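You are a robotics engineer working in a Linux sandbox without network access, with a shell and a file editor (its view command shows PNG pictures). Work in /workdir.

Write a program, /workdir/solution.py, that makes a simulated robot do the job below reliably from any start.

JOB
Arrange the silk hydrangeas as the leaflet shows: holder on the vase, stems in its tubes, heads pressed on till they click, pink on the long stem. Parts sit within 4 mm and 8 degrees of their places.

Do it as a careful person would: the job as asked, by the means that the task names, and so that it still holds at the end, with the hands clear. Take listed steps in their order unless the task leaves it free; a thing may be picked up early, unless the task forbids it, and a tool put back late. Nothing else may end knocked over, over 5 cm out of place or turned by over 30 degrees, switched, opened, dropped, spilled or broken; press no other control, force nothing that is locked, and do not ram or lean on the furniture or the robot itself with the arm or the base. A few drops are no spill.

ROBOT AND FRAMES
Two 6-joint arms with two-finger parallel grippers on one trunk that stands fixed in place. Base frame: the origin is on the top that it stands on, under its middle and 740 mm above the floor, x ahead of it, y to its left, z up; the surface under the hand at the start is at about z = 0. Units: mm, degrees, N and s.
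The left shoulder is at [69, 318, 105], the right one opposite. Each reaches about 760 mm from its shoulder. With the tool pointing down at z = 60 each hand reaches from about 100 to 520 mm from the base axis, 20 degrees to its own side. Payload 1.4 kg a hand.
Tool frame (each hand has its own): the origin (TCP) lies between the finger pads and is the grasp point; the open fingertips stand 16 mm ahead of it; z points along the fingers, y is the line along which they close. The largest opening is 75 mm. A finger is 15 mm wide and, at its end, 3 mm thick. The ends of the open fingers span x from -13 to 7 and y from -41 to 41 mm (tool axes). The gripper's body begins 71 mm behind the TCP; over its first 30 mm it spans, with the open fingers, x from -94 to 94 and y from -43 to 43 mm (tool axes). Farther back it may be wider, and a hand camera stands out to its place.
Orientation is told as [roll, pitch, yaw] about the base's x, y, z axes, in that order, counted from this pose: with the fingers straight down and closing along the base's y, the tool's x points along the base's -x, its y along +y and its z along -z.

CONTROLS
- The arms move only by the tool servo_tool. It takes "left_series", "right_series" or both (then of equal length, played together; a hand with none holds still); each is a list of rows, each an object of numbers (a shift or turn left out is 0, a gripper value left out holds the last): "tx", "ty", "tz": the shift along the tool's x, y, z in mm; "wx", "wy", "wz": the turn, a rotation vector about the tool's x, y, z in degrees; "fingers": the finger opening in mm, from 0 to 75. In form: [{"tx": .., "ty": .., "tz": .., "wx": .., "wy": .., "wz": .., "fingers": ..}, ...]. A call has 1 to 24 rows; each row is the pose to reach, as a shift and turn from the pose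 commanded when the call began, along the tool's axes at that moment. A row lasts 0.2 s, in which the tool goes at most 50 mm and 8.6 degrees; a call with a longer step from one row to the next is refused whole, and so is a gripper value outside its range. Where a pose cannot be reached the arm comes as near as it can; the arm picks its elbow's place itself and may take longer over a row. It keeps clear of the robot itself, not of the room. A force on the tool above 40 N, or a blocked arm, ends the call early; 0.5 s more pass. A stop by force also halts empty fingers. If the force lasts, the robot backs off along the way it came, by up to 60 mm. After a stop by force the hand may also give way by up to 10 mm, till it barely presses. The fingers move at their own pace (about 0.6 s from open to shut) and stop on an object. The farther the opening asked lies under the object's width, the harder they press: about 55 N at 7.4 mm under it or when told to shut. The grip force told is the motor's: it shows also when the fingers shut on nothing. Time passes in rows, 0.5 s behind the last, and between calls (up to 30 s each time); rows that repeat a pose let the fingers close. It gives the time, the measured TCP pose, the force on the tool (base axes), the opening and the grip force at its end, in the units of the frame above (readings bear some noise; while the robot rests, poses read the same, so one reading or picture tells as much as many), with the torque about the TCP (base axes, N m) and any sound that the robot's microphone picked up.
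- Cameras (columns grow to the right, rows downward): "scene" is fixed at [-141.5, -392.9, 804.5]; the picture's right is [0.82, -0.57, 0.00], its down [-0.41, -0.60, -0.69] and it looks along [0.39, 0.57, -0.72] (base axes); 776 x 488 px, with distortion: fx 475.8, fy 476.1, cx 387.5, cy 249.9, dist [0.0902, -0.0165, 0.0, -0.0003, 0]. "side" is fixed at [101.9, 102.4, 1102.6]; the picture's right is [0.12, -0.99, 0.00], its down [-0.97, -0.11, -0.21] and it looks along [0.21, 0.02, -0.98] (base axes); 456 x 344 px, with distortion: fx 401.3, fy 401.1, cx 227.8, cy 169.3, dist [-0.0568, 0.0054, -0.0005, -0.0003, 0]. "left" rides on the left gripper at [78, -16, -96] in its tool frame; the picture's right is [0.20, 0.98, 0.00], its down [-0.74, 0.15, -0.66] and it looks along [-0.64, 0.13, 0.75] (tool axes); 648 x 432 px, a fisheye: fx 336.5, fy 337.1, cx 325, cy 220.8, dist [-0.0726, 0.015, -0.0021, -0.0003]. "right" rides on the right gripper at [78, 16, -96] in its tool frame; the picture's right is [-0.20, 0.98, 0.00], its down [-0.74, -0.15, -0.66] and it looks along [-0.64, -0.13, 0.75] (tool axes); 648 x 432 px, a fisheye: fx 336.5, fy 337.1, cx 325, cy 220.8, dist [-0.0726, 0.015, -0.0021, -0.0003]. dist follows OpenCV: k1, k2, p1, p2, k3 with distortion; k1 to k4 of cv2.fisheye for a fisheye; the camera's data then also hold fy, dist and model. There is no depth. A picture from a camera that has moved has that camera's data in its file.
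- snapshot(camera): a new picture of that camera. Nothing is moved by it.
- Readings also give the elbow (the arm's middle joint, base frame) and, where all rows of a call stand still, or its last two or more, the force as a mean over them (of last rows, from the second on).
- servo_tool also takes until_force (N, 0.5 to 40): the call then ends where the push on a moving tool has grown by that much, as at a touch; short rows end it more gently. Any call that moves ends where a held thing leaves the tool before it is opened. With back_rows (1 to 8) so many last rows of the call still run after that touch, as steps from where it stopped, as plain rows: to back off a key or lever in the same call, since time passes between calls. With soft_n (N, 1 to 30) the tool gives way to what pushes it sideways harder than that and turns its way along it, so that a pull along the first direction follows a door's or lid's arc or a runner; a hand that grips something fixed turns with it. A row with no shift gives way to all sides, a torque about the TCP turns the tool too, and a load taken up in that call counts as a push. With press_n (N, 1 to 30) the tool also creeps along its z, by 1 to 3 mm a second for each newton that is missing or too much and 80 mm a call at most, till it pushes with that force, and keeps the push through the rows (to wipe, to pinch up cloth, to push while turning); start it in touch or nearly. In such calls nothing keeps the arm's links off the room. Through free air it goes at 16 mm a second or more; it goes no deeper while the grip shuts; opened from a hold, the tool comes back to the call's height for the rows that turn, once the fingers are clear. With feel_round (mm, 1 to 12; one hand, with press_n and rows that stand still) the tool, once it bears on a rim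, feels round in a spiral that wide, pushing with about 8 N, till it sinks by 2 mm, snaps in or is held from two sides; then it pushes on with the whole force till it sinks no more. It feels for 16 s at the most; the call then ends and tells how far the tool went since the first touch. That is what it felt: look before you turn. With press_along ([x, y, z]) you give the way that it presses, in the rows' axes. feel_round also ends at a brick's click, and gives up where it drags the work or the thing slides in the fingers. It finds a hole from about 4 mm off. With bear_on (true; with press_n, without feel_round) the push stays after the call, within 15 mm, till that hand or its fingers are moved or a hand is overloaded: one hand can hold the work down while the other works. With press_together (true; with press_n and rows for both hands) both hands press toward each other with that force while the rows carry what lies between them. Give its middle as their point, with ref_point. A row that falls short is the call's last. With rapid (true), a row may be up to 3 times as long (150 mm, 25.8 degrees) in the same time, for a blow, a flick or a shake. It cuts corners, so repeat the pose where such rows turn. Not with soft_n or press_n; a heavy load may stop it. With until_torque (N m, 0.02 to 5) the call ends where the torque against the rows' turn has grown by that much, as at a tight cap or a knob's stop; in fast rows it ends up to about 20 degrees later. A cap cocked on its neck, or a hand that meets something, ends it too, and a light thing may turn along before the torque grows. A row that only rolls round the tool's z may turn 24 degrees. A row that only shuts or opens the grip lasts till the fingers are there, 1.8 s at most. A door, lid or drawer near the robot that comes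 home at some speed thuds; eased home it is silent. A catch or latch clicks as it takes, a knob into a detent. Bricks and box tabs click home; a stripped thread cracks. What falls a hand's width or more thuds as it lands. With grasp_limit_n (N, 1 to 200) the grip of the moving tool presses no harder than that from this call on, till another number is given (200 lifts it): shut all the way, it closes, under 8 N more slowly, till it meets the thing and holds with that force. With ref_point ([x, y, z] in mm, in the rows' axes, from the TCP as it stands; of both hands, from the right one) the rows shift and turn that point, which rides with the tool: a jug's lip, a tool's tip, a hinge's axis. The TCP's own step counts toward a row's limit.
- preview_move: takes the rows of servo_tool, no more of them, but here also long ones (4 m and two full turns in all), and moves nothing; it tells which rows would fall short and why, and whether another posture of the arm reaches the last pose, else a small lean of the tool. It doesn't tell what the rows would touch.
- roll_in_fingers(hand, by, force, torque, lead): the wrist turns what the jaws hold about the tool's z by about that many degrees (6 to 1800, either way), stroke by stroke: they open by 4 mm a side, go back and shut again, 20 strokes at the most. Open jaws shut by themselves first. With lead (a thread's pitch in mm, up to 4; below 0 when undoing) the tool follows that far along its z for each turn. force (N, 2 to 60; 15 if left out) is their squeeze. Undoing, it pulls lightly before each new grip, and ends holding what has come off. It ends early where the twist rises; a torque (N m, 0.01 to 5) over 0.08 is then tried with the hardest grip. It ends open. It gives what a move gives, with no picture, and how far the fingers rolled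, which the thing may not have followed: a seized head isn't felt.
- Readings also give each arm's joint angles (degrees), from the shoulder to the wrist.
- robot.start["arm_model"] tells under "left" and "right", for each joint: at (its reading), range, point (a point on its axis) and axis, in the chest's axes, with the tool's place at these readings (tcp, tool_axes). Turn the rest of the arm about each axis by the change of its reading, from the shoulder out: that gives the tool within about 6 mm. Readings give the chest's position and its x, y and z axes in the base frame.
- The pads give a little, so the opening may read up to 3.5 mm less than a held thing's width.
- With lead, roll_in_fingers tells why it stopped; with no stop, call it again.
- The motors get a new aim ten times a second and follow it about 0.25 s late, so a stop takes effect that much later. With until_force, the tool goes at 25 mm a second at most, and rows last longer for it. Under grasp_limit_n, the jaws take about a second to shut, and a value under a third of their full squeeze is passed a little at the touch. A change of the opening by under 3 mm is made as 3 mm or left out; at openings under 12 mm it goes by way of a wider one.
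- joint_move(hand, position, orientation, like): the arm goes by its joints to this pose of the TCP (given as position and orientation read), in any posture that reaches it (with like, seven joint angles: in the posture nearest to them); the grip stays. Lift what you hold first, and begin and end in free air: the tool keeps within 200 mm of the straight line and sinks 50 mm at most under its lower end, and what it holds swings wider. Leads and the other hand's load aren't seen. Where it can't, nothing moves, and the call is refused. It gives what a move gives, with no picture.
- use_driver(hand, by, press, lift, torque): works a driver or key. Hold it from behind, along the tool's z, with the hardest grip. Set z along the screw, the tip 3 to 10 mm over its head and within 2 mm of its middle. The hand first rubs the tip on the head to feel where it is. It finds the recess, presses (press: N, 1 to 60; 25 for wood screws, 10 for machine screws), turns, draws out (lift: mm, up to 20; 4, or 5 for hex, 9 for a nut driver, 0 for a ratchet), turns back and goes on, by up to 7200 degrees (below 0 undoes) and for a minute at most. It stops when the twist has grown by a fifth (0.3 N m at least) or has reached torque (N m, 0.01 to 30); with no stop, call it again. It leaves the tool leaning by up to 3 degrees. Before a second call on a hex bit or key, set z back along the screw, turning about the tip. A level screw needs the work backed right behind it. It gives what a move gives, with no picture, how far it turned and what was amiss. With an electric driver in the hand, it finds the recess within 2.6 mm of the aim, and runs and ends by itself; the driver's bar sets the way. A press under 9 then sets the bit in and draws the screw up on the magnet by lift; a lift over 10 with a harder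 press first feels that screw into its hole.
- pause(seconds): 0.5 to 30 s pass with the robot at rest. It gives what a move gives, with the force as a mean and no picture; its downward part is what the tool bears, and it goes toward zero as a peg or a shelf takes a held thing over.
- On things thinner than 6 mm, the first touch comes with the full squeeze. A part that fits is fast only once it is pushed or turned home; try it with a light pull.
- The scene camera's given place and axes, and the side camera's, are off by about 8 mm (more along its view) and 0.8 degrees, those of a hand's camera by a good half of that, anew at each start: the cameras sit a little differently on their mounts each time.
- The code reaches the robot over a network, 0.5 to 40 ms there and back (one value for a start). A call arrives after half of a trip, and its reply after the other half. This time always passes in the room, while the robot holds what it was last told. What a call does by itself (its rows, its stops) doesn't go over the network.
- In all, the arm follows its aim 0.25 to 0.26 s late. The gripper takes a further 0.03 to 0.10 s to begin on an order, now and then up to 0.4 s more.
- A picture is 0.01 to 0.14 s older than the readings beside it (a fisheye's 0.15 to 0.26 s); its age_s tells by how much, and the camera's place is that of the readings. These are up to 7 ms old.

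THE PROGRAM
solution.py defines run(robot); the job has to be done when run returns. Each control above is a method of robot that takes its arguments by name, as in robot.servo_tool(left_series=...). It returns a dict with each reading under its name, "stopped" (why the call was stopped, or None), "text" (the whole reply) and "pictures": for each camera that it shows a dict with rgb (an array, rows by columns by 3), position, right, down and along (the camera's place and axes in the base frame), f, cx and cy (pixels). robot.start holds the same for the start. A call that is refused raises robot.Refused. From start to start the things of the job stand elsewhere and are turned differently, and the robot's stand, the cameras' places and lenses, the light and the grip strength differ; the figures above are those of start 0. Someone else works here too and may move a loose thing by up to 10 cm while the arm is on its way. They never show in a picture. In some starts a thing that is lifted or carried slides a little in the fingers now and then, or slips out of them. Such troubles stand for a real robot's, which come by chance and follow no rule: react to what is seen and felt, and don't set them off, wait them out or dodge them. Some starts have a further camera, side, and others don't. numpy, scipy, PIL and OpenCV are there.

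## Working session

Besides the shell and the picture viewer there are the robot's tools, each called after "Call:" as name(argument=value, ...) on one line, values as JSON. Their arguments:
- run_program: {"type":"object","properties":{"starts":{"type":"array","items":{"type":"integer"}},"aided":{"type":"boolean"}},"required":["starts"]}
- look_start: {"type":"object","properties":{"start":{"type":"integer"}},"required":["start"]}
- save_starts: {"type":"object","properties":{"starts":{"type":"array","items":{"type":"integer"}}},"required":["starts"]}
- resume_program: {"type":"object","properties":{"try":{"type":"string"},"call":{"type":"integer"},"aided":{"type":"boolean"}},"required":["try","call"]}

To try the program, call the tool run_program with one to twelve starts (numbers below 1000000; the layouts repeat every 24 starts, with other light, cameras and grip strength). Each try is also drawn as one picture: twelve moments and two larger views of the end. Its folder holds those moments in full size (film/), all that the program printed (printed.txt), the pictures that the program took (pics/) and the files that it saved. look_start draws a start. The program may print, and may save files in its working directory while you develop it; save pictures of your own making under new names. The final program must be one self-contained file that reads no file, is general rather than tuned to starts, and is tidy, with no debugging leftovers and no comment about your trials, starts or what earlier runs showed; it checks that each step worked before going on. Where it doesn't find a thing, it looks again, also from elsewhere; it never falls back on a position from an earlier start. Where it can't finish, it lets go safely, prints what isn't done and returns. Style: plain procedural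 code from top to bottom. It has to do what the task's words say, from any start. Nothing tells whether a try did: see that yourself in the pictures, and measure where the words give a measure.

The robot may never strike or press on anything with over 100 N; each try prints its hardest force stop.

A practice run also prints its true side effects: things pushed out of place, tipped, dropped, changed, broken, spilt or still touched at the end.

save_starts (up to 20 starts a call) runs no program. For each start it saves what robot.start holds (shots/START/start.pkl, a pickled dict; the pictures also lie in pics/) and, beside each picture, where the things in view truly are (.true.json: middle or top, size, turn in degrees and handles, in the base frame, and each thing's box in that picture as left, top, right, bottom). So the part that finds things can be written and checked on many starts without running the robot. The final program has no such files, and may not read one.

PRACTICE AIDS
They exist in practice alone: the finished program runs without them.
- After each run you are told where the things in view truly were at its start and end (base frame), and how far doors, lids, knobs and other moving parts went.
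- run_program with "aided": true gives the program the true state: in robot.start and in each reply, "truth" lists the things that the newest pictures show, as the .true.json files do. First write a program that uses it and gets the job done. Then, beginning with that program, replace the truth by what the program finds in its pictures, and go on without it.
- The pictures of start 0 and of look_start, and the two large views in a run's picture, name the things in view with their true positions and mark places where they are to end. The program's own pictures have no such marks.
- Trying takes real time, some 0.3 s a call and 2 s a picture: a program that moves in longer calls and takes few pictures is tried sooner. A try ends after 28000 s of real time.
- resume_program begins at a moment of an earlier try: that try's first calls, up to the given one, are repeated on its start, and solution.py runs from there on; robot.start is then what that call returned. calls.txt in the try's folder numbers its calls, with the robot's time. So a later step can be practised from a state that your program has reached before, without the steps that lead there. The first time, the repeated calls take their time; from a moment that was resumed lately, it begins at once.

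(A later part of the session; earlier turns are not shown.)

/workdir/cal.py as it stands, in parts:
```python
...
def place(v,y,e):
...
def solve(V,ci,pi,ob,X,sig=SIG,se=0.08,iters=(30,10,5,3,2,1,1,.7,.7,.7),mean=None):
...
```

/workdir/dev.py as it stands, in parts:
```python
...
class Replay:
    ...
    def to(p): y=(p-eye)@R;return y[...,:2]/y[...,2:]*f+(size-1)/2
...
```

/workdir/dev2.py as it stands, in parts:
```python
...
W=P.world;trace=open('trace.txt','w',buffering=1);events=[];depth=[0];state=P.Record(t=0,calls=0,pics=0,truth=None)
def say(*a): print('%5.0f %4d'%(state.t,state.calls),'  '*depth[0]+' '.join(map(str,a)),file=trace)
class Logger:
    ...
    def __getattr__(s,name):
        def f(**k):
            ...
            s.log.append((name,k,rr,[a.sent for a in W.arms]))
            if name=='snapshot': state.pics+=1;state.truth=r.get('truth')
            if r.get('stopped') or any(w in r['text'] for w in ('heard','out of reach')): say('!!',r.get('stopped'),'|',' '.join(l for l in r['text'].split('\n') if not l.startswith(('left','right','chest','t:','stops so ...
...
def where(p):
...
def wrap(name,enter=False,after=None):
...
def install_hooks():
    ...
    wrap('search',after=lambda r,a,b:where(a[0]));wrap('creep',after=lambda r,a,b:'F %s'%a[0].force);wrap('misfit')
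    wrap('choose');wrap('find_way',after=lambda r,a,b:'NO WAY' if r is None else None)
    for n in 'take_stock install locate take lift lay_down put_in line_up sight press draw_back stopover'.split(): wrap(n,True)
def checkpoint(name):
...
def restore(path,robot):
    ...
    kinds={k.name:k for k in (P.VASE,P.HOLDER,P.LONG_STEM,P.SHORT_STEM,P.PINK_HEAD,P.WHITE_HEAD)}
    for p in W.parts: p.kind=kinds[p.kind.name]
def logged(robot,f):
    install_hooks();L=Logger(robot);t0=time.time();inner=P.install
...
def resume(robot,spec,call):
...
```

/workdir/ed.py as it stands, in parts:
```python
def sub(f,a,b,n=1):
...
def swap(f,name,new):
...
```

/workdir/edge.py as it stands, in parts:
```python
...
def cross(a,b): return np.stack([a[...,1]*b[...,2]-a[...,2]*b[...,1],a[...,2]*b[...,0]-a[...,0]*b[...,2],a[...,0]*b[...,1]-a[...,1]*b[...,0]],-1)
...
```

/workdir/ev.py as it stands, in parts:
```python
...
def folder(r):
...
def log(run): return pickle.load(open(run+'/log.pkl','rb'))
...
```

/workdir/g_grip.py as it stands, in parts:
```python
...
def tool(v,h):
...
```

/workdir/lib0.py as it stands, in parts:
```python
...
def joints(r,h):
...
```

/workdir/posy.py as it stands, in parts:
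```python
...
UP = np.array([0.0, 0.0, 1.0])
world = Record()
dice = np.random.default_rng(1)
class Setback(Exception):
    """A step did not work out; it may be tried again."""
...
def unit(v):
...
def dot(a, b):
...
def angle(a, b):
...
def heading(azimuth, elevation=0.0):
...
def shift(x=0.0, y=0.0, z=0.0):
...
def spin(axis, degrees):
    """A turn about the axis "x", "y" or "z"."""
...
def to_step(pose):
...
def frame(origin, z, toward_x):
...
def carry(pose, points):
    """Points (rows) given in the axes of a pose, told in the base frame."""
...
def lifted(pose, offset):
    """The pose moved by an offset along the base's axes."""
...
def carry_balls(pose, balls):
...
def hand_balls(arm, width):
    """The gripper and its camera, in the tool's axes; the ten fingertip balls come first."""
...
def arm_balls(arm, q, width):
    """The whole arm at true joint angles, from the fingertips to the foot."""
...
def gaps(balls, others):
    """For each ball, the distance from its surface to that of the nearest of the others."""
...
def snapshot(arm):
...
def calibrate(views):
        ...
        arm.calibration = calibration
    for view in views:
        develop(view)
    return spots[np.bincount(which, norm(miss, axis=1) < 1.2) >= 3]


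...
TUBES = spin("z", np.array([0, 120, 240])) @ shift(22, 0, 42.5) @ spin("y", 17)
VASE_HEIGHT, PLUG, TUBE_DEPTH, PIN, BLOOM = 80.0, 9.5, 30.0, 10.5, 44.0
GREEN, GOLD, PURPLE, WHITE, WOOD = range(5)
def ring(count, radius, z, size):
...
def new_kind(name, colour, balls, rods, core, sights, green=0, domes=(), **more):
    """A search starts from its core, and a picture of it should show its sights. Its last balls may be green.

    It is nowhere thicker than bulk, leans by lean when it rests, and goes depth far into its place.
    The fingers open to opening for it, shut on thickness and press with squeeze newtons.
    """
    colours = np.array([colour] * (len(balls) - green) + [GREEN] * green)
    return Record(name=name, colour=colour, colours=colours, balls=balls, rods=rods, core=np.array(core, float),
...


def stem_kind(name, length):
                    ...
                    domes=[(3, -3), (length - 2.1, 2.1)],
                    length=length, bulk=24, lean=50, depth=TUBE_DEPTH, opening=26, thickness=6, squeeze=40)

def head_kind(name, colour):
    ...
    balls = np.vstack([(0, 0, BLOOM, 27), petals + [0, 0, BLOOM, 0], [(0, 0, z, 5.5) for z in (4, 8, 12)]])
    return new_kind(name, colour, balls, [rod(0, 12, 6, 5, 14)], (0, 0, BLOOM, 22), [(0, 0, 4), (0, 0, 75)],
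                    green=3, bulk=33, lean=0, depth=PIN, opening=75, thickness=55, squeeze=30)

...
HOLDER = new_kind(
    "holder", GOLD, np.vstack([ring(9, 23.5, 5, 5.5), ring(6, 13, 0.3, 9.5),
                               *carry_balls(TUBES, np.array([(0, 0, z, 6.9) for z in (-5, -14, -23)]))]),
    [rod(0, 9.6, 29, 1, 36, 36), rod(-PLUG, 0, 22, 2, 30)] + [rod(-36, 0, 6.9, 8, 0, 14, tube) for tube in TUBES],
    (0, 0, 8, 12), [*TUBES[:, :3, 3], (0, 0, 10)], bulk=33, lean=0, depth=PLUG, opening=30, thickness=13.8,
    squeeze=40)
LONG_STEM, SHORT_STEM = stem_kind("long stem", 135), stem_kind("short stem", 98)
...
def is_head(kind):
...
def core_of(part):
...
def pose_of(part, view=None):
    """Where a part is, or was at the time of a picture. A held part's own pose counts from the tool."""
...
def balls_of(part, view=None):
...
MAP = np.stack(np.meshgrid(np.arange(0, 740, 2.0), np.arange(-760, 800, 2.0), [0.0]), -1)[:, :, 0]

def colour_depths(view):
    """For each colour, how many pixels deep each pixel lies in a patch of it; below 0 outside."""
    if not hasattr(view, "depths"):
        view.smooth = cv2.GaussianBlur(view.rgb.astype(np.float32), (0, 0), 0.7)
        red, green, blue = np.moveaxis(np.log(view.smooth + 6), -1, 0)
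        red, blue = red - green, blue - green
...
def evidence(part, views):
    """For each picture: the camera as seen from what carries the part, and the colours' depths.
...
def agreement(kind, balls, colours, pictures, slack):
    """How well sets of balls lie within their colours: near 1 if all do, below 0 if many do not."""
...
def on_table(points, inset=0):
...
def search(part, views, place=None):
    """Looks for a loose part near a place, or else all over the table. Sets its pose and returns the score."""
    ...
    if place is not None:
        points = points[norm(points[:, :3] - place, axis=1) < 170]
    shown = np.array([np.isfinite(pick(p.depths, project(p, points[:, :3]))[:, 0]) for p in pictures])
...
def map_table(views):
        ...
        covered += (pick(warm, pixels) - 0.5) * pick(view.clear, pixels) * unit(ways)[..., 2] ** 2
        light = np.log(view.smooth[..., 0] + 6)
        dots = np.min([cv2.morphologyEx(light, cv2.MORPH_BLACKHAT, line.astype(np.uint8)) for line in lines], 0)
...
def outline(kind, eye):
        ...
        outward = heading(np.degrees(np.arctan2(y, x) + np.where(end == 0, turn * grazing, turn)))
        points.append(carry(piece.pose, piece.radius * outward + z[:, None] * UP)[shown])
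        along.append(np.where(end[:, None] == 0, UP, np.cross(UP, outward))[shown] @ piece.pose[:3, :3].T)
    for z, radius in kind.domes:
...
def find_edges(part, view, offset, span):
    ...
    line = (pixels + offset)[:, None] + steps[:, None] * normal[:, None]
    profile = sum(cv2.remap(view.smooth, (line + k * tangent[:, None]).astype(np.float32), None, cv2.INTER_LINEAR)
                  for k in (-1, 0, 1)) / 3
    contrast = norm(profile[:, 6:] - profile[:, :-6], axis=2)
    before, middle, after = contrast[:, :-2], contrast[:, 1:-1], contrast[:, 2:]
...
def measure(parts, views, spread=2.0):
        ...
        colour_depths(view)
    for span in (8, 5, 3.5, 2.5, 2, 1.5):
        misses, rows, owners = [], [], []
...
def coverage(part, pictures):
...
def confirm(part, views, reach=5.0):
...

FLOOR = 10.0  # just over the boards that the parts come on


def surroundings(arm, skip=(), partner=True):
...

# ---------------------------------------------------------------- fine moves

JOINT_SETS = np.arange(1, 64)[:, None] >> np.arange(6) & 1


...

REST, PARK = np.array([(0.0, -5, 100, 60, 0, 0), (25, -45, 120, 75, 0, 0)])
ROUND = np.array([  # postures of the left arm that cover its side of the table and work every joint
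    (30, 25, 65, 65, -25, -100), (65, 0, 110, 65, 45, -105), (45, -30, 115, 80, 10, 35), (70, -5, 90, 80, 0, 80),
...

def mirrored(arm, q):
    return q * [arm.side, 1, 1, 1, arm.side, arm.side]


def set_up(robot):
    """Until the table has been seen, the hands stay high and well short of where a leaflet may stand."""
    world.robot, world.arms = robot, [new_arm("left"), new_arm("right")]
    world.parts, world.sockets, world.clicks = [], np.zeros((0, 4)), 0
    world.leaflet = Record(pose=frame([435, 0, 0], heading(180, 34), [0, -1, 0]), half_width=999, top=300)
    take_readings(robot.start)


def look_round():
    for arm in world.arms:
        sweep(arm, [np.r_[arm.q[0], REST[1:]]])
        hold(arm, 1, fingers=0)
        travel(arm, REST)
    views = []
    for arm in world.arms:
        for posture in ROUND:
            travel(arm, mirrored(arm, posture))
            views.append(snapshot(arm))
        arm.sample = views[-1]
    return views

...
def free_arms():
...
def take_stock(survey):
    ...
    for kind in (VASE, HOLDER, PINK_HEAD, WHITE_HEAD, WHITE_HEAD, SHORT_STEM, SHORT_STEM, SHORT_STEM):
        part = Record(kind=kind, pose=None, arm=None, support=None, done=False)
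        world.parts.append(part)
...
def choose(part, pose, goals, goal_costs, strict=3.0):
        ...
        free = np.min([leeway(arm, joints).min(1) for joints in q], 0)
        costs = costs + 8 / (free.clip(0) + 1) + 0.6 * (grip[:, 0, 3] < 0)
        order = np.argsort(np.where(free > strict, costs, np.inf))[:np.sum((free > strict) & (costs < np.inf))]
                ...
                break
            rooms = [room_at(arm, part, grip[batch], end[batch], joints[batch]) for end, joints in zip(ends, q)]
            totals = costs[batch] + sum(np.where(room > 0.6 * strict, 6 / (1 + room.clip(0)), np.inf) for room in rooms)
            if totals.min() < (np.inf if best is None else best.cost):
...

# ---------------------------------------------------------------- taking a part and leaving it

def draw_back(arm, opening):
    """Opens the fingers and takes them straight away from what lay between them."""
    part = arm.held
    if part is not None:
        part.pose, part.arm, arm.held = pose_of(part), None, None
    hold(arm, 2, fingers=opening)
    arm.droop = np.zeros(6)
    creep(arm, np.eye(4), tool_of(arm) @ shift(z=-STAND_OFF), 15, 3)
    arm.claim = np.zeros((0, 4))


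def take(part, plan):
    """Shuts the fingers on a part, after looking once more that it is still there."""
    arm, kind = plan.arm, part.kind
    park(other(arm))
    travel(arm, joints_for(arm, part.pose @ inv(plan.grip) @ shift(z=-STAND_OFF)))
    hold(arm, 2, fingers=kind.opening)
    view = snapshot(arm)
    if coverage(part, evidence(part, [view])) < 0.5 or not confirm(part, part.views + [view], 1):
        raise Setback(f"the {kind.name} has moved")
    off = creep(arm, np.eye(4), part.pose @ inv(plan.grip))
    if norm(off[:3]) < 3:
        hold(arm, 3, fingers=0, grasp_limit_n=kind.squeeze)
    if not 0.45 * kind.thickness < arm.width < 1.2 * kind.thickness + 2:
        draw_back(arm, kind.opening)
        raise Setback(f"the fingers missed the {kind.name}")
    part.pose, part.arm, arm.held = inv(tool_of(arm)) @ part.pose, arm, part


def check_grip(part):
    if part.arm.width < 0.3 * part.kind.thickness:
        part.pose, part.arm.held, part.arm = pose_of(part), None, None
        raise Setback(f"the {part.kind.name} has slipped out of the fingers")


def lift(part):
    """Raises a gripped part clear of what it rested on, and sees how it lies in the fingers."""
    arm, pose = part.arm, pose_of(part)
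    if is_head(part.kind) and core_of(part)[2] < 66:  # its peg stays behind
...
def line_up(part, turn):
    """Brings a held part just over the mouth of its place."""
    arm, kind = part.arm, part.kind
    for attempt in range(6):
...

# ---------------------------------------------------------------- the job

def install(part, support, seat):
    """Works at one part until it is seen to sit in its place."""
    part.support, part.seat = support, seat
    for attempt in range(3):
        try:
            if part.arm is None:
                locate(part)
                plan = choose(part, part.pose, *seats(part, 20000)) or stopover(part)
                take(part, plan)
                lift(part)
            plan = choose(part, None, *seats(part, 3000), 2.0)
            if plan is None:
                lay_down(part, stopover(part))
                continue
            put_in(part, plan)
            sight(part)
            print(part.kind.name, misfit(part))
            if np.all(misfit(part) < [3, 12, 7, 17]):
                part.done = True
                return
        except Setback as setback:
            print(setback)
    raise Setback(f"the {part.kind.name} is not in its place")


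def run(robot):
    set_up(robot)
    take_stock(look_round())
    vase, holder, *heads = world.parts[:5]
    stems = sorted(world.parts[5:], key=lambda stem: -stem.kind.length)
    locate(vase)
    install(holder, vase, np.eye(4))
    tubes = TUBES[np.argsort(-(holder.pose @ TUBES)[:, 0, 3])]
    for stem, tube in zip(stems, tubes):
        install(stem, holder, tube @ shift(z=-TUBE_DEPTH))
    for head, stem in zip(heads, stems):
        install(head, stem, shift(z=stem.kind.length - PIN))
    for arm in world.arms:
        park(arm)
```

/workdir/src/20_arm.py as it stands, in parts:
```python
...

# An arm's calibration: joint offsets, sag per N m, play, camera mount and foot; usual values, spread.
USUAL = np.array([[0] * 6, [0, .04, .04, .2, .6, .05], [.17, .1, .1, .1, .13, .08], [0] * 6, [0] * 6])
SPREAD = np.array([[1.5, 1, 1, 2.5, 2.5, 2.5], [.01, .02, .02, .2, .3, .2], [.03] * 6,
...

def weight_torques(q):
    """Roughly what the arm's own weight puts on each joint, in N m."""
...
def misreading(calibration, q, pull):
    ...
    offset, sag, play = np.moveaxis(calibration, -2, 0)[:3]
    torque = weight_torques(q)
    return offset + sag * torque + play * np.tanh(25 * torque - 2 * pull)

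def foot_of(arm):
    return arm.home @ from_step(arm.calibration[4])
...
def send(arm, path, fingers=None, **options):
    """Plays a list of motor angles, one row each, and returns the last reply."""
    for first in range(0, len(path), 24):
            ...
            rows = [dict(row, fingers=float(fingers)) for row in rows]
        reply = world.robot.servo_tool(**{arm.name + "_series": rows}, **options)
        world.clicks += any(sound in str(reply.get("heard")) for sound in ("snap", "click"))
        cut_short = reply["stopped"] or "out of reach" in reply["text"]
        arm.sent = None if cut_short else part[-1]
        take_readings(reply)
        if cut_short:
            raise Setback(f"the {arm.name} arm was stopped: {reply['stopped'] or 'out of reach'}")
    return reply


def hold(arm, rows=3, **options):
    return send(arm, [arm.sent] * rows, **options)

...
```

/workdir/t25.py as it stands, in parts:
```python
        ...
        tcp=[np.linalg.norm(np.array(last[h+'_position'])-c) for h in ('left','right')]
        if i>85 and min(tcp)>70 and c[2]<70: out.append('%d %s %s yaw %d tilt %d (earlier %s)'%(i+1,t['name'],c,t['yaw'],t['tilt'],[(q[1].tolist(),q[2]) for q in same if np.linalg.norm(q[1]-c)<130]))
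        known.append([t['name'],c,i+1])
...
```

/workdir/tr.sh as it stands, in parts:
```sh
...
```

```bash
cd /workdir && sed -i 's/if i>85 and min(tcp)>70 and c\[2\]<70:/if min(tcp)>70 and c[2]<70 and any(np.linalg.norm(q[1]-c)<130 and t["name"] not in ("hydrangea head","short flower stem") or len(same)>=(3 if "head" in t["name"] else 2) for q in same):/' t25.py && python t25.py 13:0 13:1 13:2 13:7; for s in 0 1 2 7; do ./tr.sh 13:$s 84 | grep -E "search|SETBACK" | cut -c1-150| head -8; echo; done; python - <<'E'
import ev
L=ev.log(ev.folder('13:0'))
for i,(n,k,r,s) in enumerate(L[:200]):
    if n=='snapshot' and i%3==0: print(i+1,[(t['name'][:7],t['centre'],t['yaw']) for t in r['truth'] if t['name'] in('posy vase','short flower stem')])
E
```

```text
13:0
  84 short flower stem [172. 358.  19.] yaw -153 tilt 50 (earlier [([238.0, 459.0, 25.0], 84), ([234.0, 376.0, 20.0], 82)])
13:1
13:2
13:7
 92 search <stem 5> [v84l v86l v89l v92l] [233.6 385.2 37.6] -> 0.77 [204.1 380. 5.6] az -152 tilt 49.6 
 290 creep SETBACK the right arm was stopped: out of reach
 291 locate SETBACK the left arm was stopped: out of reach
 292 locate SETBACK the left arm was stopped: out of reach


 669 press SETBACK the left arm was stopped: stopped in row 2 (left hand): the arm was blocked; the commanded pose is now the measured one

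 530 stopover SETBACK no grip brings the pink to its place
 530 stopover SETBACK no grip brings the pink to its place
 530 stopover SETBACK no grip brings the pink to its place

16 [('posy va', [410.0, 173.0, 40.0], -176.0), ('short f', [238.0, 459.0, 25.0], -97.0), ('short f', [234.0, 376.0, 20.0], -145.0)]
22 [('posy va', [410.0, 173.0, 40.0], -176.0), ('short f', [238.0, 459.0, 25.0], -97.0), ('short f', [234.0, 376.0, 20.0], -145.0)]
25 [('posy va', [410.0, 173.0, 40.0], -176.0), ('short f', [238.0, 459.0, 25.0], -97.0), ('short f', [234.0, 376.0, 20.0], -145.0)]
31 [('posy va', [410.0, 173.0, 40.0], -176.0), ('short f', [238.0, 459.0, 25.0], -97.0), ('short f', [234.0, 376.0, 20.0], -145.0)]
34 [('posy va', [410.0, 173.0, 40.0], -176.0), ('short f', [238.0, 459.0, 25.0], -97.0), ('short f', [234.0, 376.0, 20.0], -145.0)]
40 [('posy va', [410.0, 173.0, 40.0], -176.0), ('short f', [238.0, 459.0, 25.0], -97.0), ('short f', [234.0, 376.0, 20.0], -145.0)]
49 [('posy va', [410.0, 173.0, 40.0], -176.0), ('short f', [238.0, 459.0, 25.0], -97.0), ('short f', [234.0, 376.0, 20.0], -145.0)]
52 [('posy va', [410.0, 173.0, 40.0], -176.0), ('short f', [238.0, 459.0, 25.0], -97.0), ('short f', [234.0, 376.0, 20.0], -145.0)]
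58 [('posy va', [410.0, 173.0, 40.0], -176.0), ('short f', [238.0, 459.0, 25.0], -97.0), ('short f', [234.0, 376.0, 20.0], -145.0)]
67 [('posy va', [410.0, 173.0, 40.0], -176.0), ('short f', [238.0, 459.0, 25.0], -97.0), ('short f', [234.0, 376.0, 20.0], -145.0)]
76 [('posy va', [410.0, 173.0, 40.0], -176.0), ('short f', [238.0, 459.0, 25.0], -97.0), ('short f', [234.0, 376.0, 20.0], -145.0)]
82 [('posy va', [410.0, 173.0, 40.0], -176.0), ('short f', [238.0, 459.0, 25.0], -97.0), ('short f', [234.0, 376.0, 20.0], -145.0)]
94 [('posy va', [410.0, 173.0, 40.0], -176.0), ('short f', [238.0, 459.0, 25.0], -97.0), ('short f', [172.0, 358.0, 19.0], -153.0)]
97 [('posy va', [410.0, 173.0, 40.0], -176.0), ('short f', [238.0, 459.0, 25.0], -97.0), ('short f', [172.0, 358.0, 19.0], -153.0)]
106 [('posy va', [410.0, 173.0, 40.0], -176.0), ('short f', [238.0, 459.0, 25.0], -97.0), ('short f', [172.0, 358.0, 19.0], -153.0)]
109 [('posy va', [410.0, 173.0, 40.0], -176.0), ('short f', [238.0, 459.0, 25.0], -97.0), ('short f', [172.0, 358.0, 19.0], -153.0)]
112 [('posy va', [410.0, 173.0, 40.0], -176.0), ('short f', [238.0, 459.0, 25.0], -97.0), ('short f', [172.0, 358.0, 19.0], -153.0)]
115 [('posy va', [410.0, 173.0, 40.0], -176.0), ('short f', [238.0, 459.0, 25.0], -97.0), ('short f', [172.0, 358.0, 19.0], -153.0)]
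118 [('posy va', [410.0, 173.0, 40.0], -176.0), ('short f', [238.0, 459.0, 25.0], -97.0), ('short f', [172.0, 358.0, 19.0], -153.0)]
130 [('posy va', [410.0, 173.0, 40.0], -176.0), ('short f', [238.0, 459.0, 25.0], -97.0), ('short f', [172.0, 358.0, 19.0], -153.0)]
154 [('posy va', [410.0, 173.0, 40.0], -176.0), ('short f', [238.0, 459.0, 25.0], -97.0), ('short f', [172.0, 358.0, 19.0], -153.0)]
157 [('posy va', [410.0, 173.0, 40.0], -176.0), ('short f', [238.0, 459.0, 25.0], -97.0), ('short f', [172.0, 358.0, 19.0], -153.0)]
166 [('posy va', [410.0, 173.0, 40.0], -176.0), ('short f', [238.0, 459.0, 25.0], -97.0), ('short f', [172.0, 358.0, 19.0], -153.0)]
172 [('posy va', [410.0, 173.0, 40.0], -176.0), ('short f', [238.0, 459.0, 25.0], -97.0), ('short f', [172.0, 358.0, 19.0], -153.0)]
175 [('posy va', [410.0, 173.0, 40.0], -176.0), ('short f', [238.0, 459.0, 25.0], -97.0), ('short f', [172.0, 358.0, 19.0], -153.0)]
199 [('posy va', [410.0, 173.0, 40.0], -176.0), ('short f', [238.0, 459.0, 25.0], -97.0), ('short f', [172.0, 358.0, 19.0], -153.0)]
```

```bash
cd /workdir && cat t13.py; cat ed.py build.py; ls shots | head -30 | tr '\n' ' '
```

```text
"offline planning on the truth-like layouts of the surveys"
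import os;os.environ['OMP_NUM_THREADS']='1';os.environ['OPENBLAS_NUM_THREADS']='1'
import dev,tools,sys,pickle,time
from posy import *
def layout(s):
    R=type('R',(),{})();R.start=tools.start(s);set_up(R);T=tools.truth(s);P={}
    world.table=np.full(MAP.shape[:2],200.);world.table[(abs(MAP[...,1]-60)>560)]=0
    for t in T:
        c=np.array(t['centre']);n=t['name']
        if n=='leaflet': world.leaflet=Record(pose=frame(c-[15,0,0],heading(t['yaw']-90,31),heading(t['yaw'])),half_width=228,top=272)
        if 'board' in n and t['size'][2]>30:
            world.sockets=np.array([(*(c+spin('z',t['yaw']+90)[:3,:3]@[x,y,0])[:2],z,11) for x,y in ((-50,-48),(-50,72),(70,-12)) for z in (14,25)])
        k={'posy vase':VASE,'stem holder':HOLDER,'long flower stem':LONG_STEM,'short flower stem':SHORT_STEM,'hydrangea head':WHITE_HEAD}.get(n)
        if k is None: continue
        if 'flower' in n:
            up=-1 if 65<t['tilt']<100 else 1
            pose=shift(*c)@spin('z',t['yaw'])@spin('y',t['tilt'])@spin('z',90-90*up)@shift(-19.5,0,-k.length/2)
        else: pose=shift(*c)@spin('z',t['yaw'])@spin('y',t['tilt'])@shift(z={'v':40,'h':-17.5,'w':-35.5}[k.name[0]])
        b=carry_balls(pose,k.balls);low=(b[:,2]-b[:,3]).min()
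        if 'flower' in n and not -1<low<9: pose[2,3]-=low
        p=Record(kind=k,pose=pose,arm=None);world.parts.append(p);P.setdefault(k.name,[]).append(p)
    return P
for s in map(int,sys.argv[1:]):
    P=layout(s);out=[];t0=time.time()
    if len(world.parts)<8: print(s,'missing');continue
    def do(p,sup,seat):
        p.support,p.seat=sup,seat;plan=choose(p,p.pose,*seats(p,20000));tag=''
        if plan is None:
            try: st=stopover(p);p.pose=st.goal;plan=choose(p,p.pose,*seats(p,20000));tag='*'
            except Setback: pass
        if plan is None: out.append('FAIL');p.pose=sup.pose@seat;return
        if 'stem' in p.kind.name and plan is not None and abs(to_step(inv(sup.pose@seat)@plan.goal)[5])>6:
            tag+='T%.0f'%to_step(inv(sup.pose@seat)@plan.goal)[5];p.pose=plan.goal;plan=choose(p,p.pose,*seats(p,20000));tag+='>%.0f'%to_step(inv(sup.pose@seat)@plan.goal)[5]
        out.append('%s%s %.1f/%3d'%(tag,plan.arm.name[0],plan.cost,np.degrees(np.arctan2(plan.grip[0,2],-plan.grip[2,2]))));p.pose=plan.goal
    H=P['holder'][0];do(H,P['vase'][0],np.eye(4))
    order=np.argsort(-(H.pose@TUBES)[:,0,3]);st=P['long stem']+P['short stem']
    for p,k in zip(st,order): do(p,H,TUBES[k]@shift(z=-TUBE_DEPTH))
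    for h,p in zip(P['white head'],st): do(h,p,shift(z=p.kind.length-PIN))
    print(s,P['vase'][0].pose[:2,3],' | '.join(out),'%.0fs'%(time.time()-t0),flush=True)
def sub(f,a,b,n=1):
    s=open('/workdir/src/'+f).read();assert a in s,(f,a);open('/workdir/src/'+f,'w').write(s.replace(a,b) if n==0 else s.replace(a,b,n))
def swap(f,name,new):
    "replace a top-level function"
    import re
    s=open('/workdir/src/'+f).read();m=re.search(r'^def %s\(.*?(?=^\S|\Z)'%name,s,re.S|re.M) ;a=m.start()
    m2=re.compile(r'\n\n\n(?=\S|\Z)').search(s,a);b=m2.end() if m2 else len(s)
    open('/workdir/src/'+f,'w').write(s[:a]+(new.strip('\n')+'\n\n\n' if new else '')+s[b:])
import glob
open('/workdir/posy.py','w').write(''.join(open(f).read() for f in sorted(glob.glob('/workdir/src/*.py'))))
0 1 10 11 12 13 14 15 16 17 18 19 2 20 21 22 23 3 4 5 6 7 8 9 
```

```bash
cd /workdir && python - <<'E'
from ed import *
# --- arm
swap('20_arm.py','weight_torques','''
def joint_torques(q, loads):
    """What forces put on each joint, in N m. Each load names its link, a point in that link's axes and a force."""
    poses = turret, upper, fore, wrist, palm, tool = links(q)
    places = [link[..., :3, 3] for link in (turret, upper, fore, wrist, palm, palm)]
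    axes = [UP, upper[..., :3, 1], fore[..., :3, 1], wrist[..., :3, 1], -palm[..., :3, 0], tool[..., :3, 2]]
    torques = np.zeros(q.shape)
    for link, point, force in loads:
        point = carry(poses[link], np.asarray(point)[..., None, :])[..., 0, :]
        for j in range(link + 1):
            torques[..., j] += dot(np.cross(point - places[j], force), axes[j]) / 1000
    return torques
''')
sub('20_arm.py','torque = weight_torques(q)','torque = joint_torques(q, WEIGHTS)')
sub('20_arm.py','''
# An arm's calibration''','''WEIGHTS = [(link, centre, -9.81 * kg * UP) for link, centre, kg in (
    (1, (0, 0, 132), 1.3), (2, (122, 0, 30), 0.9), (3, (0, 0, -37), 0.45), (4, (0, 0, 0), 0.35),
    (5, (-39, 0, -106), 0.8))]

# An arm's calibration''')
sub('20_arm.py','''def foot_of(arm):''','''def lead_for(q, point, direction):
    """How far each joint's command has to lead to push with one newton at a point of the tool."""
    return joint_torques(q, [(5, point, direction)]) / STIFFNESS


def foot_of(arm):''')
sub('20_arm.py','''        reply = world.robot.servo_tool(**{arm.name + "_series": rows}, **options)
        world.clicks += any(sound in str(reply.get("heard")) for sound in ("snap", "click"))
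''','''        try:
            reply = world.robot.servo_tool(**{arm.name + "_series": rows}, **options)
        except world.robot.Refused as refusal:
            raise Setback(f"the {arm.name} arm refused a move: {refusal}")
        world.clicks += any(sound in str(reply.get("heard")) for sound in ("snap", "click"))
''')
sub('20_arm.py','''    """Plays a list of motor angles, one row each, and returns the last reply."""''','''    """Plays a list of motor angles, one row each."""''')
sub('20_arm.py','''or 'out of reach'}")
    return reply
''','''or 'out of reach'}")
''')
sub('20_arm.py','    return send(arm, [arm.sent] * rows, **options)','    send(arm, [arm.sent] * rows, **options)')
# --- parts
swap('45_parts.py','rod','''
def rod(low, high, radius, sides=0, low_rim=0, high_rim=0, pose=np.eye(4), hollow=False, flare=0.0):
    """A cylinder or slender cone along z, and how many points of each side and of each rim are looked for."""
    marks = [(low + (high - low) * (k + 0.5) / sides, 0, side) for k in range(sides) for side in (-1, 1)]
    for z, end, count in ((low, -1, low_rim), (high, 1, high_rim)):
        marks += [(z, end, 2 * np.pi * (k + 0.5) / count) for k in range(count)]
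    return Record(pose=pose, low=low, high=high, radius=radius, hollow=hollow, flare=flare, marks=np.array(marks))
''')
sub('45_parts.py','''    return new_kind(name, colour, balls, [rod(0, 12, 6, 5, 14)], (0, 0, BLOOM, 22), [(0, 0, 4), (0, 0, 75)],
                    green=3, bulk=33, lean=0, depth=PIN, opening=75, thickness=55, squeeze=30)''',
'''    socket = rod(0, 13, 6, 7, 14, flare=0.08)
    return new_kind(name, colour, balls, [socket], (0, 0, BLOOM, 22), [(0, 0, 4), (0, 0, 75)], green=3,
                    bulk=33, lean=0, depth=PIN, opening=75, thickness=55, squeeze=30, limits=[4, 4, 12, 0])''')
sub('45_parts.py','opening=26, thickness=6, squeeze=40)','opening=26, thickness=6, squeeze=40,\n                    limits=[3.5, 3.5, 7, 6])')
sub('45_parts.py','''thickness=13.8,
    squeeze=40)''','''thickness=13.8,
    squeeze=40, limits=[3, 3, 4, 0])''')
sub('45_parts.py','''and press with squeeze newtons.
''','''and press with squeeze newtons.
    In its place it may be off by its limits: sideways, lengthways, in tilt and in turn.
''')
# --- find
sub('46_find.py','''def colour_depths(view):''','''def smooth(view):
    return cv2.GaussianBlur(view.rgb.astype(np.float32), (0, 0), 0.7)


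def colour_depths(view):''')
sub('46_find.py','''        view.smooth = cv2.GaussianBlur(view.rgb.astype(np.float32), (0, 0), 0.7)
''','')
sub('46_find.py','np.log(view.smooth + 6)','np.log(smooth(view) + 6)')
sub('46_find.py','np.log(view.smooth[..., 0] + 6)','np.log(smooth(view)[..., 0] + 6)')
sub('46_find.py','''    profile = sum(cv2.remap(view.smooth, (line + k * tangent[:, None]).astype(np.float32), None, cv2.INTER_LINEAR)
                  for k in (-1, 0, 1)) / 3
''','''    lines = np.vstack([line + k * tangent[:, None] for k in (-1, 0, 1)]).astype(np.float32)
    profile = cv2.remap(smooth(view), lines, None, cv2.INTER_LINEAR).reshape(3, len(line), -1, 3).mean(0)
''')
sub('46_find.py','''    for view in views:
        colour_depths(view)
    for span''','''    for span''')
sub('46_find.py','''        points.append(carry(piece.pose, piece.radius * outward + z[:, None] * UP)[shown])
''','''        radius = piece.radius + piece.flare * (z[:, None] - piece.low)
        points.append(carry(piece.pose, radius * outward + z[:, None] * UP)[shown])
''')
# --- path
swap('50_path.py','press','''
def press(arm, point, direction):
    """Gives ever firmer pushes at a point of the tool, until one is heard to click.

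    The joints give unequally, so each is led by its share of the load, and what strays aside is taken back.
    """
    line, clicks = frame(carry(tool_of(arm), point[None])[0], direction, heading(0)), world.clicks
    grip, base, lead = inv(tool_of(arm)) @ line, arm.q, lead_for(arm.q, point, direction)
    slopes, resting = errors_and_slopes(arm, grip, line)[1], 0
    make_room(arm, true_joints(arm) + np.outer([0, 0.5, 1], FIRMEST * lead))
    for force in range(3, FIRMEST + 1, 3):
        before, resting = resting, min(force, 9)
        loads = np.r_[before:force:1.5, force, force, force:resting:-3, resting]
        send(arm, np.clip(base + loads[:, None] * lead, LOWEST, HIGHEST))
        off = to_step(inv(line) @ tool_of(arm) @ grip)
        if world.clicks > clicks or norm(off[:2]) > 8 or off[2] > 9 + 0.5 * force:
            break
        base = base - np.linalg.solve(slopes.T, off * [0.5, 0.5, 0, 0.3, 0.3, 0.3])
    send(arm, np.linspace(arm.sent, arm.q, 6)[1:])
''')
sub('50_path.py','''# ---------------------------------------------------------------- fine moves

JOINT_SETS = np.arange(1, 64)[:, None] >> np.arange(6) & 1
''','''def mirrored(arm, q):
    return q * [arm.side, 1, 1, 1, arm.side, arm.side]


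def park(arm):
    if abs(true_joints(arm) - mirrored(arm, PARK)).max() > 4:
        travel(arm, mirrored(arm, PARK), settle=0)


def make_room(arm, postures):
    """Keeps the other arm off some postures of this one. Returns whether it could stay where it is."""
    idle, claim = other(arm), arm_balls(arm, postures, arm.width + 20).reshape(-1, 4)
    stays = gaps(arm_balls(idle, true_joints(idle), idle.width), claim).min() > 17
    if not stays:
        park(idle)
    arm.claim = claim
    return stays


# ---------------------------------------------------------------- fine moves

JOINT_SETS = np.arange(1, 64)[:, None] >> np.arange(6) & 1
FIRMEST = 27  # newtons
''')
sub('50_path.py','''FLOOR = 10.0  # just over the boards that the parts come on
''','''FLOOR = 10.0  # just over the boards that the parts come on
REST, PARK = np.array([(0.0, -5, 100, 60, 0, 0), (25, -45, 120, 75, 0, 0)])
''')
sub('60_survey.py','''REST, PARK = np.array([(0.0, -5, 100, 60, 0, 0), (25, -45, 120, 75, 0, 0)])
''','')
swap('60_survey.py','mirrored','')
swap('65_look.py','park','')
# --- look
swap('65_look.py','locate','''
def lose(part):
    """Notes that a part is no longer where it was thought to be."""
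    part.place = core_of(part)
    if part.arm is not None:
        part.arm.held = None
    part.pose = part.arm = None


def locate(part):
    """Looks at a loose part. If it is not where it was, looks round there, and then all over the table."""
    views = [] if part.pose is None else look_at(part)
    if views and confirm(part, views):
        return
    if views:
        lose(part)
    cells = MAP[::10, ::10].reshape(-1, 3)
    cells = dice.permutation(cells[on_table(cells, 60) & (cells[:, 0] > 150) & (cells[:, 0] < 560)])
    distances, seen = 0 if part.place is None else norm(cells - part.place * [1, 1, 0], axis=1), np.zeros(len(cells))
    for attempt in range(10):
        spot = cells[np.argmin(seen + distances / 250)]
        seen += norm(cells - spot, axis=1) < 140
        for _ in range(2):
            views = views[-7:] + [look(free_arms(), spot + ring(6, 80, 20, 0)[:, :3], views=views[-1:], nearest=250)]
        if search(part, views, part.place if attempt < 3 else None) > 0.25 and confirm(part, look_at(part)):
            return
        part.pose = None
    raise Setback(f"the {part.kind.name} is not to be seen")


def locate_vase():
    """If the vase has been moved, the parts in it have gone along, and may have turned with it."""
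    vase, holder = world.parts[:2]
    locate(vase)
    if holder.done and norm(vase.pose[:2, 3] - holder.pose[:2, 3]) > 6:
        riders = [(part, part.pose) for part in world.parts if part.done]
        moves = shift(*vase.pose[:2, 3]) @ spin("z", np.arange(-50, 51, 2)) @ shift(*-holder.pose[:2, 3])
        balls = carry_balls(moves, np.vstack([balls_of(part) for part, _ in riders]))
        for part, _ in riders:
            part.pose = None
        colours = np.concatenate([part.kind.colours for part, _ in riders])
        move = moves[agreement(HOLDER, balls, colours, evidence(holder, vase.views), 3.0).argmax()]
        for part, pose in riders:
            part.pose = move @ pose
''')
sub('46_find.py','points = points[norm(points[:, :3] - place, axis=1) < 170]','points = points[norm(points[:, :2] - place[:2], axis=1) < 170]')
sub('65_look.py','Record(kind=kind, pose=None, arm=None, support=None, done=False)','Record(kind=kind, pose=None, place=None, arm=None, done=False)')
# --- plan
swap('70_plan.py','room_at','''
def room_at(arm, part, pose, q):
    """The least free distance for taking or leaving a part at a pose, with the arm at its stations."""
    q, around = np.concatenate([q, (q[:, :1] + q[:, 1:2]) / 2], 1), surroundings(arm, [part], partner=False)
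    return clearance(arm, q, part.kind.opening, around, ground_under(part.kind, pose)[:, None, None] + 7).min(1)


def room_in_hand(arm, kind, grip):
    """The least free distance between a part and the open hand that comes to take it."""
    own = carry_balls(grip, kind.balls)
    room = np.min([gaps(hand_balls(arm, kind.opening) - [0, 0, back, 0], own).min(-1) for back in (0, 12, 25)], 0)
    fits = gaps(hand_balls(arm, kind.thickness + 9), own).min(-1) > -1
    return np.where(fits & (gaps(hand_balls(arm, 0) - [0, 0, STAND_OFF, 0], own).min(-1) > 6), room + 3, -1)
''')
sub('70_plan.py','''        costs = costs + 8 /''','''        if is_head(part.kind):  # a push leads the joints' commands on
            lead = lead_for(q[0][:, 0], grip[:, :3, 3], -goals[:, :3, 2])
            free, costs = np.minimum(free, leeway(arm, q[0][:, 0] + 18 * lead) + 3), costs + dot(lead, lead) / 2
        costs = costs + 8 /''')
sub('70_plan.py','''            rooms = [room_at(arm, part, grip[batch], end[batch], joints[batch]) for end, joints in zip(ends, q)]
''','''            rooms = [room_at(arm, part, end[batch], joints[batch]) for end, joints in zip(ends, q)]
            rooms += [] if pose is None else [room_in_hand(arm, part.kind, grip[batch])]
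''')
open('src/80_handle.py','w').write('''# ---------------------------------------------------------------- taking a part and leaving it

def draw_back(arm, opening):
    """Opens the fingers and takes them straight away from what lay between them."""
    part = arm.held
    if part is not None:
        part.pose, part.arm, arm.held = pose_of(part), None, None
    hold(arm, 2, fingers=opening)
    arm.droop = np.zeros(6)
    creep(arm, np.eye(4), tool_of(arm) @ shift(z=-STAND_OFF), 15, 3)


def take(part, plan):
    """Shuts the fingers on a part, after looking once more that it is still there."""
    arm, kind = plan.arm, part.kind
    park(other(arm))
    travel(arm, joints_for(arm, part.pose @ inv(plan.grip) @ shift(z=-STAND_OFF)))
    hold(arm, 2, fingers=kind.opening)
    view = snapshot(arm)
    if coverage(part, evidence(part, [view])) < 0.5 or not confirm(part, part.views + [view], 1):
        raise Setback(f"the {kind.name} has moved")
    try:
        if norm(creep(arm, np.eye(4), part.pose @ inv(plan.grip))[:3]) < 3:
            hold(arm, 3, fingers=0, grasp_limit_n=kind.squeeze)
        if not 0.45 * kind.thickness < arm.width < 1.2 * kind.thickness + 2:
            raise Setback(f"the fingers missed the {kind.name}")
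    except Setback:
        draw_back(arm, kind.opening)
        raise
    part.pose, part.arm, arm.held = inv(tool_of(arm)) @ part.pose, arm, part


def slipped(part):
    return part.arm.width < 0.3 * part.kind.thickness


def see_in_hand(part):
    """Looks how a part lies in the fingers; with the other hand as well if it has slid."""
    views = [snapshot(part.arm)]
    if slipped(part) or not (confirm(part, views, 1.5) or confirm(part, views + look_at(part), 12)):
        raise Setback(f"the {part.kind.name} has slipped in the fingers")


def lift(part):
    """Raises a gripped part clear of what it rested on."""
    pose = pose_of(part)
    if is_head(part.kind) and 48 < core_of(part)[2] < 75:  # its peg stays behind
        world.sockets = np.vstack([world.sockets, (*pose[:2, 3], 22, 8)])
    creep(part.arm, part.pose, lifted(pose, (part.kind.depth + APPROACH) * way_out(pose)), 6, 2)
    see_in_hand(part)


def lay_down(part, plan):
    arm = part.arm
    park(other(arm))
    travel(arm, joints_for(arm, stations(part.pose, plan.goal, part.kind.depth + APPROACH)[2]))
    see_in_hand(part)
    creep(arm, part.pose, plan.goal)
    draw_back(arm, part.kind.opening)


# ---------------------------------------------------------------- putting a part in its place

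def sight(part, watching=False):
    """Measures a part together with its support, from two sides. A hand may be watching already."""
    entry = part.support.pose @ part.seat @ shift(z=part.kind.depth)
    points = carry(entry, np.outer([-20, 0, 15, 40], UP))
    views = [snapshot(other(part.arm))] if watching else []
    while len(views) < 2:
        views.append(look(free_arms(), points, entry[:3, 2], views))
    if part.arm is not None:
        views.append(snapshot(part.arm))
    for each in (part, part.support):
        if not any(confirm(each, views, reach) and each.fit > 0.35 for reach in (1.5 if watching else 4, 12)):
            raise Setback(f"the {each.kind.name} is not where it should be")
    measure([part, part.support], views, 1.5)


def misfit(part):
    """How far a part is off its place: sideways, lengthways, in tilt and, for a stem, in turn."""
    pose = inv(part.support.pose @ part.seat) @ pose_of(part)
    turn = np.degrees(np.arctan2(pose[1, 0], pose[0, 0])) if part.kind.colour == GREEN else 0
    return np.array([norm(pose[:2, 3]), abs(pose[2, 3]), angle(pose[:3, 2], UP), abs(turn)])


def line_up(part, turn):
    """Brings a held part just over the mouth of its place. Returns the pose that it is to go on to."""
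    arm, kind, watching = part.arm, part.kind, False
    for attempt in range(6):
        sight(part, watching)
        goal = part.support.pose @ part.seat @ turn
        if choose(part, None, goal[None], np.zeros(1), 1.0) is None:
            raise Setback(f"the {kind.name} lies badly in the fingers")
        watching = make_room(arm, joints_for(arm, stations(part.pose, goal, kind.depth + APPROACH)))
        off = to_step(inv(goal @ shift(z=kind.depth + 5)) @ pose_of(part))
        left = creep(arm, part.pose, goal @ shift(z=kind.depth + 5), 10, 0.8)
        if norm(off[:2]) < 2 and abs(off[2]) < 4 and norm(off[3:5]) < 3 + attempt and norm(left[:2]) < 1.5:
            return goal
    raise Setback(f"the {kind.name} does not line up")


def press_on(head):
    """Pushes toward the middle of the vase's foot, so that the vase cannot tip."""
    sight(head, False)
    if np.any(misfit(head)[:2] > [3.5, 8.5]):
        raise Setback(f"the {head.kind.name} has missed the pin")
    clicks, foot = world.clicks, world.parts[0].pose[:3, 3] - VASE_HEIGHT * UP
    press(head.arm, head.pose[:3, 3], unit(foot - pose_of(head)[:3, 3]))
    if world.clicks == clicks:
        raise Setback(f"the {head.kind.name} did not click")


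def put_in(part, plan):
    """A head is pressed on. The others are let go just short of their place, and settle into it."""
    arm, kind, clicks = part.arm, part.kind, world.clicks
    q = joints_for(arm, stations(part.pose, plan.goal, kind.depth + APPROACH))
    park(other(arm))
    travel(arm, q[2])
    make_room(arm, q)
    above = tool_of(arm)
    try:
        goal = line_up(part, inv(part.support.pose @ part.seat) @ plan.goal)
        left = creep(arm, part.pose, goal @ shift(z=8 if kind.colour == GREEN else 4), 3, 0.9)
        if left[2] > 0.4 * kind.depth:
            raise Setback(f"the {kind.name} does not go in")
        if is_head(kind):
            press_on(part)
    except Setback:
        if not is_head(kind) or world.clicks == clicks:
            creep(arm, part.pose, pose_of(part) @ shift(z=(inv(pose_of(part)) @ above @ part.pose)[2, 3]), 6, 2)
            raise
    draw_back(arm, kind.opening)


''')
open('src/90_run.py','w').write('''# ---------------------------------------------------------------- the job

def take_breath():
    """Lets both arms come to rest, and notes what is no longer in the fingers."""
    for arm in world.arms:
        arm.claim = np.zeros((0, 4))
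        hold(arm)
        if arm.held is not None and slipped(arm.held):
            lose(arm.held)


def install(part, support, seat):
    """Works at one part until it is seen to sit in its place."""
    part.support, part.seat, upset = support, seat, False
    for _ in range(8):
        try:
            take_breath()
            if upset:
                locate_vase()
            upset = False
            if part.arm is None:
                locate(part)
                if np.all(misfit(part) <= part.kind.limits):
                    break
                take(part, choose(part, part.pose, *seats(part, 20000)) or stopover(part))
                lift(part)
            plan = choose(part, None, *seats(part, 3000), 2.0)
            if plan is None:
                lay_down(part, stopover(part))
                continue
            put_in(part, plan)
            take_breath()
            sight(part)
            if np.all(misfit(part) <= part.kind.limits):
                break
        except Setback as setback:
            print(f"Trying again: {setback}.")
            upset = True
    else:
        raise Setback(f"the {part.kind.name} does not get into its place")
    part.done = True


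def arrange():
    vase, holder, *heads = world.parts[:5]
    stems = sorted(world.parts[5:], key=lambda stem: -stem.kind.length)
    locate_vase()
    install(holder, vase, np.eye(4))
    tubes = TUBES[np.argsort(-(holder.pose @ TUBES)[:, 0, 3])]
    for stem, tube in zip(stems, tubes):
        install(stem, holder, tube @ shift(z=-TUBE_DEPTH))
    for head, stem in zip(heads, stems):
        install(head, stem, shift(z=stem.kind.length - PIN))


def clear_hands():
    """Lays down what is still held and draws both arms back."""
    for arm in world.arms * 2:
        try:
            take_breath()
            plan = arm.held and choose(arm.held, None, *resting_places(arm.held, 5000), 1.0)
            if plan:
                lay_down(arm.held, plan)
            park(arm)
        except Setback as setback:
            print(f"While clearing the hands: {setback}.")


def run(robot):
    set_up(robot)
    try:
        take_stock(look_round())
        arrange()
    except Setback as setback:
        print(f"Giving up: {setback}.")
    clear_hands()
    left = [part.kind.name for part in world.parts[1:] if not part.done] if world.parts else ["all parts"]
    print("Not in place: " + ", ".join(left) + "." if left else "The posy is finished.")
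''')
E
python build.py && python - <<'E'
import sys;sys.path.insert(0,'/workdir')
import posy as P,numpy as np,ev
q=np.array([21.,17.3,66.1,51,-15.4,37.1])
print(P.joint_torques(q,P.WEIGHTS))
print(P.lead_for(q,np.array([33,-19.9,21.2]),-P.heading(0,69)))
E
grep -n "smooth" dev.py ev.py t1[5-9].py | head; grep -n "a_hold" -A2 dev2.py | head -4
```

```text
[ 0.    8.19  5.76  1.01  0.1  -0.02]
[ 0.06  0.27  0.27  1.1   0.06 -0.15]
61:def a_hold(r,a,b):
62-    if a[0].width>1 or depth[0]>1: say('hold',a[0].name,'width %.1f'%a[0].width,'grip %.0f'%r[a[0].name+'_grasp_force'])
63-def install_hooks():
64:    wrap('snapshot',after=a_snap);wrap('confirm',after=a_confirm);wrap('coverage',after=a_like);wrap('measure',after=a_measure);wrap('hold',after=a_hold)
```

```bash
cd /workdir && python - <<'E'
from ed import *
sub('65_look.py','place=None, arm=None, done=False)','place=None, arm=None, clicked=False, done=False)')
sub('90_run.py','''                    break
                take(part''','''                    break
                if part.clicked:
                    raise Setback(f"the {part.kind.name} has clicked but is not seen to sit right")
                take(part''')
sub('80_handle.py','''    clicks, foot = world.clicks, world.parts[0].pose[:3, 3] - VASE_HEIGHT * UP
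    press(head.arm, head.pose[:3, 3], unit(foot - pose_of(head)[:3, 3]))
    if world.clicks == clicks:
''','''    foot = world.parts[0].pose[:3, 3] - VASE_HEIGHT * UP
    press(head.arm, head.pose[:3, 3], unit(foot - pose_of(head)[:3, 3]))
    if not head.clicked:
''')
sub('80_handle.py','arm, kind, clicks = part.arm, part.kind, world.clicks','arm, kind = part.arm, part.kind')
sub('80_handle.py','if not is_head(kind) or world.clicks == clicks:','if not part.clicked:')
sub('80_handle.py','sight(head, False)','sight(head)')
sub('20_arm.py','''        world.clicks += any(sound in str(reply.get("heard")) for sound in ("snap", "click"))
''','''        if arm.held is not None and is_head(arm.held.kind):
            arm.held.clicked |= any(sound in str(reply.get("heard")) for sound in ("snap", "click"))
''')
sub('50_path.py','''    line, clicks = frame(carry(tool_of(arm), point[None])[0], direction, heading(0)), world.clicks
''','''    line = frame(carry(tool_of(arm), point[None])[0], direction, heading(0))
''')
sub('50_path.py','if world.clicks > clicks or','if arm.held.clicked or')
sub('60_survey.py','world.parts, world.sockets, world.clicks = [], np.zeros((0, 4)), 0','world.parts, world.sockets = [], np.zeros((0, 4))')
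s=open('dev2.py').read()
s=s.replace(",'grip %.0f'%r[a[0].name+'_grasp_force'])",")").replace("if a[0].width>1 or depth[0]>1:","if depth[0]>1 and len(a)>1:")
s=s.replace("'take_stock install locate take lift lay_down put_in line_up sight press draw_back stopover'","'take_stock install locate take lift lay_down put_in line_up sight press_on draw_back stopover locate_vase clear_hands'")
s=s.replace("wrap('choose');","wrap('choose');wrap('lose');wrap('make_room',after=lambda r,a,b:None if r else 'PARKED');wrap('press');")
s=s.replace("    for p in W.parts: p.kind=kinds[p.kind.name]\n","    for p in W.parts: p.kind=kinds[p.kind.name];p.__dict__.setdefault('place',None);p.__dict__.setdefault('clicked',False)\n")
s=s.replace("            if name=='snapshot': state","            if name=='servo_tool' and sys._getframe(2).f_code.co_name=='press': h=next(iter(k))[:-7];say('push',np.array(r[h+'_position']),np.array(r[h+'_force']))\n            if name=='snapshot': state")
s+='''def carry_on(spec,call):
    "a program that goes on from a checkpoint"
    def go(robot):
        resume(robot,spec,call);inner=P.install;P.install=lambda part,*a:None if part.done else inner(part,*a)
        P.set_up=P.take_stock=lambda *a:None;P.look_round=lambda:None;P.run(robot)
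    return go
'''
open('dev2.py','w').write(s)
E
python build.py; grep -n clicks posy.py; cat > solution.py <<'E'
import sys;sys.path.insert(0,'/workdir')
import dev2,posy
def run(robot): dev2.logged(robot,dev2.carry_on('13:1',511))
E
grep checkpoint runs/013_start1/trace.txt
```

```text
  259  110 checkpoint 1
  386  176 checkpoint 7
  508  251 checkpoint 5
  664  345 checkpoint 6
  945  511 checkpoint 2
```

Call:
resume_program(try="013_start1", call=511, aided=true)

```text
start 1: the program ran to its end; ended at 1281 s after 139 calls; force stops 0; side effects: posy head0 is still touched; picture: runs/020_start1/film.png
truly, at the start (base frame, mm): posy vase middle [403.0, -61.0, 40.0], turned 131.0 degrees; stem holder middle [253.0, -298.0, 35.0], turned -168.0 degrees; long flower stem middle [552.0, 337.0, 31.0], turned 45.0 degrees; short flower stem middle [280.0, 257.0, 27.0], turned -171.0 degrees; short flower stem middle [169.0, 211.0, 19.0], turned 110.0 degrees; hydrangea head middle [282.0, -396.0, 56.0], turned -100.0 degrees; hydrangea head middle [423.0, -294.0, 56.0], turned -100.0 degrees; hydrangea head middle [401.0, -417.0, 56.0], turned -100.0 degrees; parts board middle [345.0, 265.0, 17.0], turned -90.0 degrees; parts board middle [353.0, -343.0, 15.0], turned -100.0 degrees; leaflet middle [626.0, -28.0, 133.0], turned -92.0 degrees
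truly, at the end (base frame, mm): posy vase middle [403.0, -61.0, 40.0], turned 131.0 degrees; stem holder middle [324.0, -92.0, 27.0], turned 106.0 degrees; long flower stem middle [138.0, -96.0, 14.0], turned 33.0 degrees; short flower stem middle [188.0, -30.0, 20.0], turned -25.0 degrees; short flower stem middle [199.0, -111.0, 19.0], turned -154.0 degrees; hydrangea head middle [183.0, -355.0, 184.0], turned -135.0 degrees; hydrangea head middle [423.0, -294.0, 56.0], turned -100.0 degrees; hydrangea head middle [401.0, -417.0, 56.0], turned -100.0 degrees; parts board middle [353.0, -343.0, 15.0], turned -100.0 degrees; parts board middle [345.0, 265.0, 17.0], turned -90.0 degrees
Trying again: the pink head lies badly in the fingers.
Trying again: no grip brings the pink head to its place.
Trying again: no grip brings the pink head to its place.
Trying again: no grip brings the pink head to its place.
Trying again: no grip brings the pink head to its place.
Trying again: no grip brings the pink head to its place.
Trying again: no grip brings the pink head to its place.
Trying again: no grip brings the pink head to its place.
Giving up: the pink head does not get into its place.
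Not in place: pink head, white head, white head.
calls 650 pics 37 real 424 robot 381 cpu 43 mem 392
```

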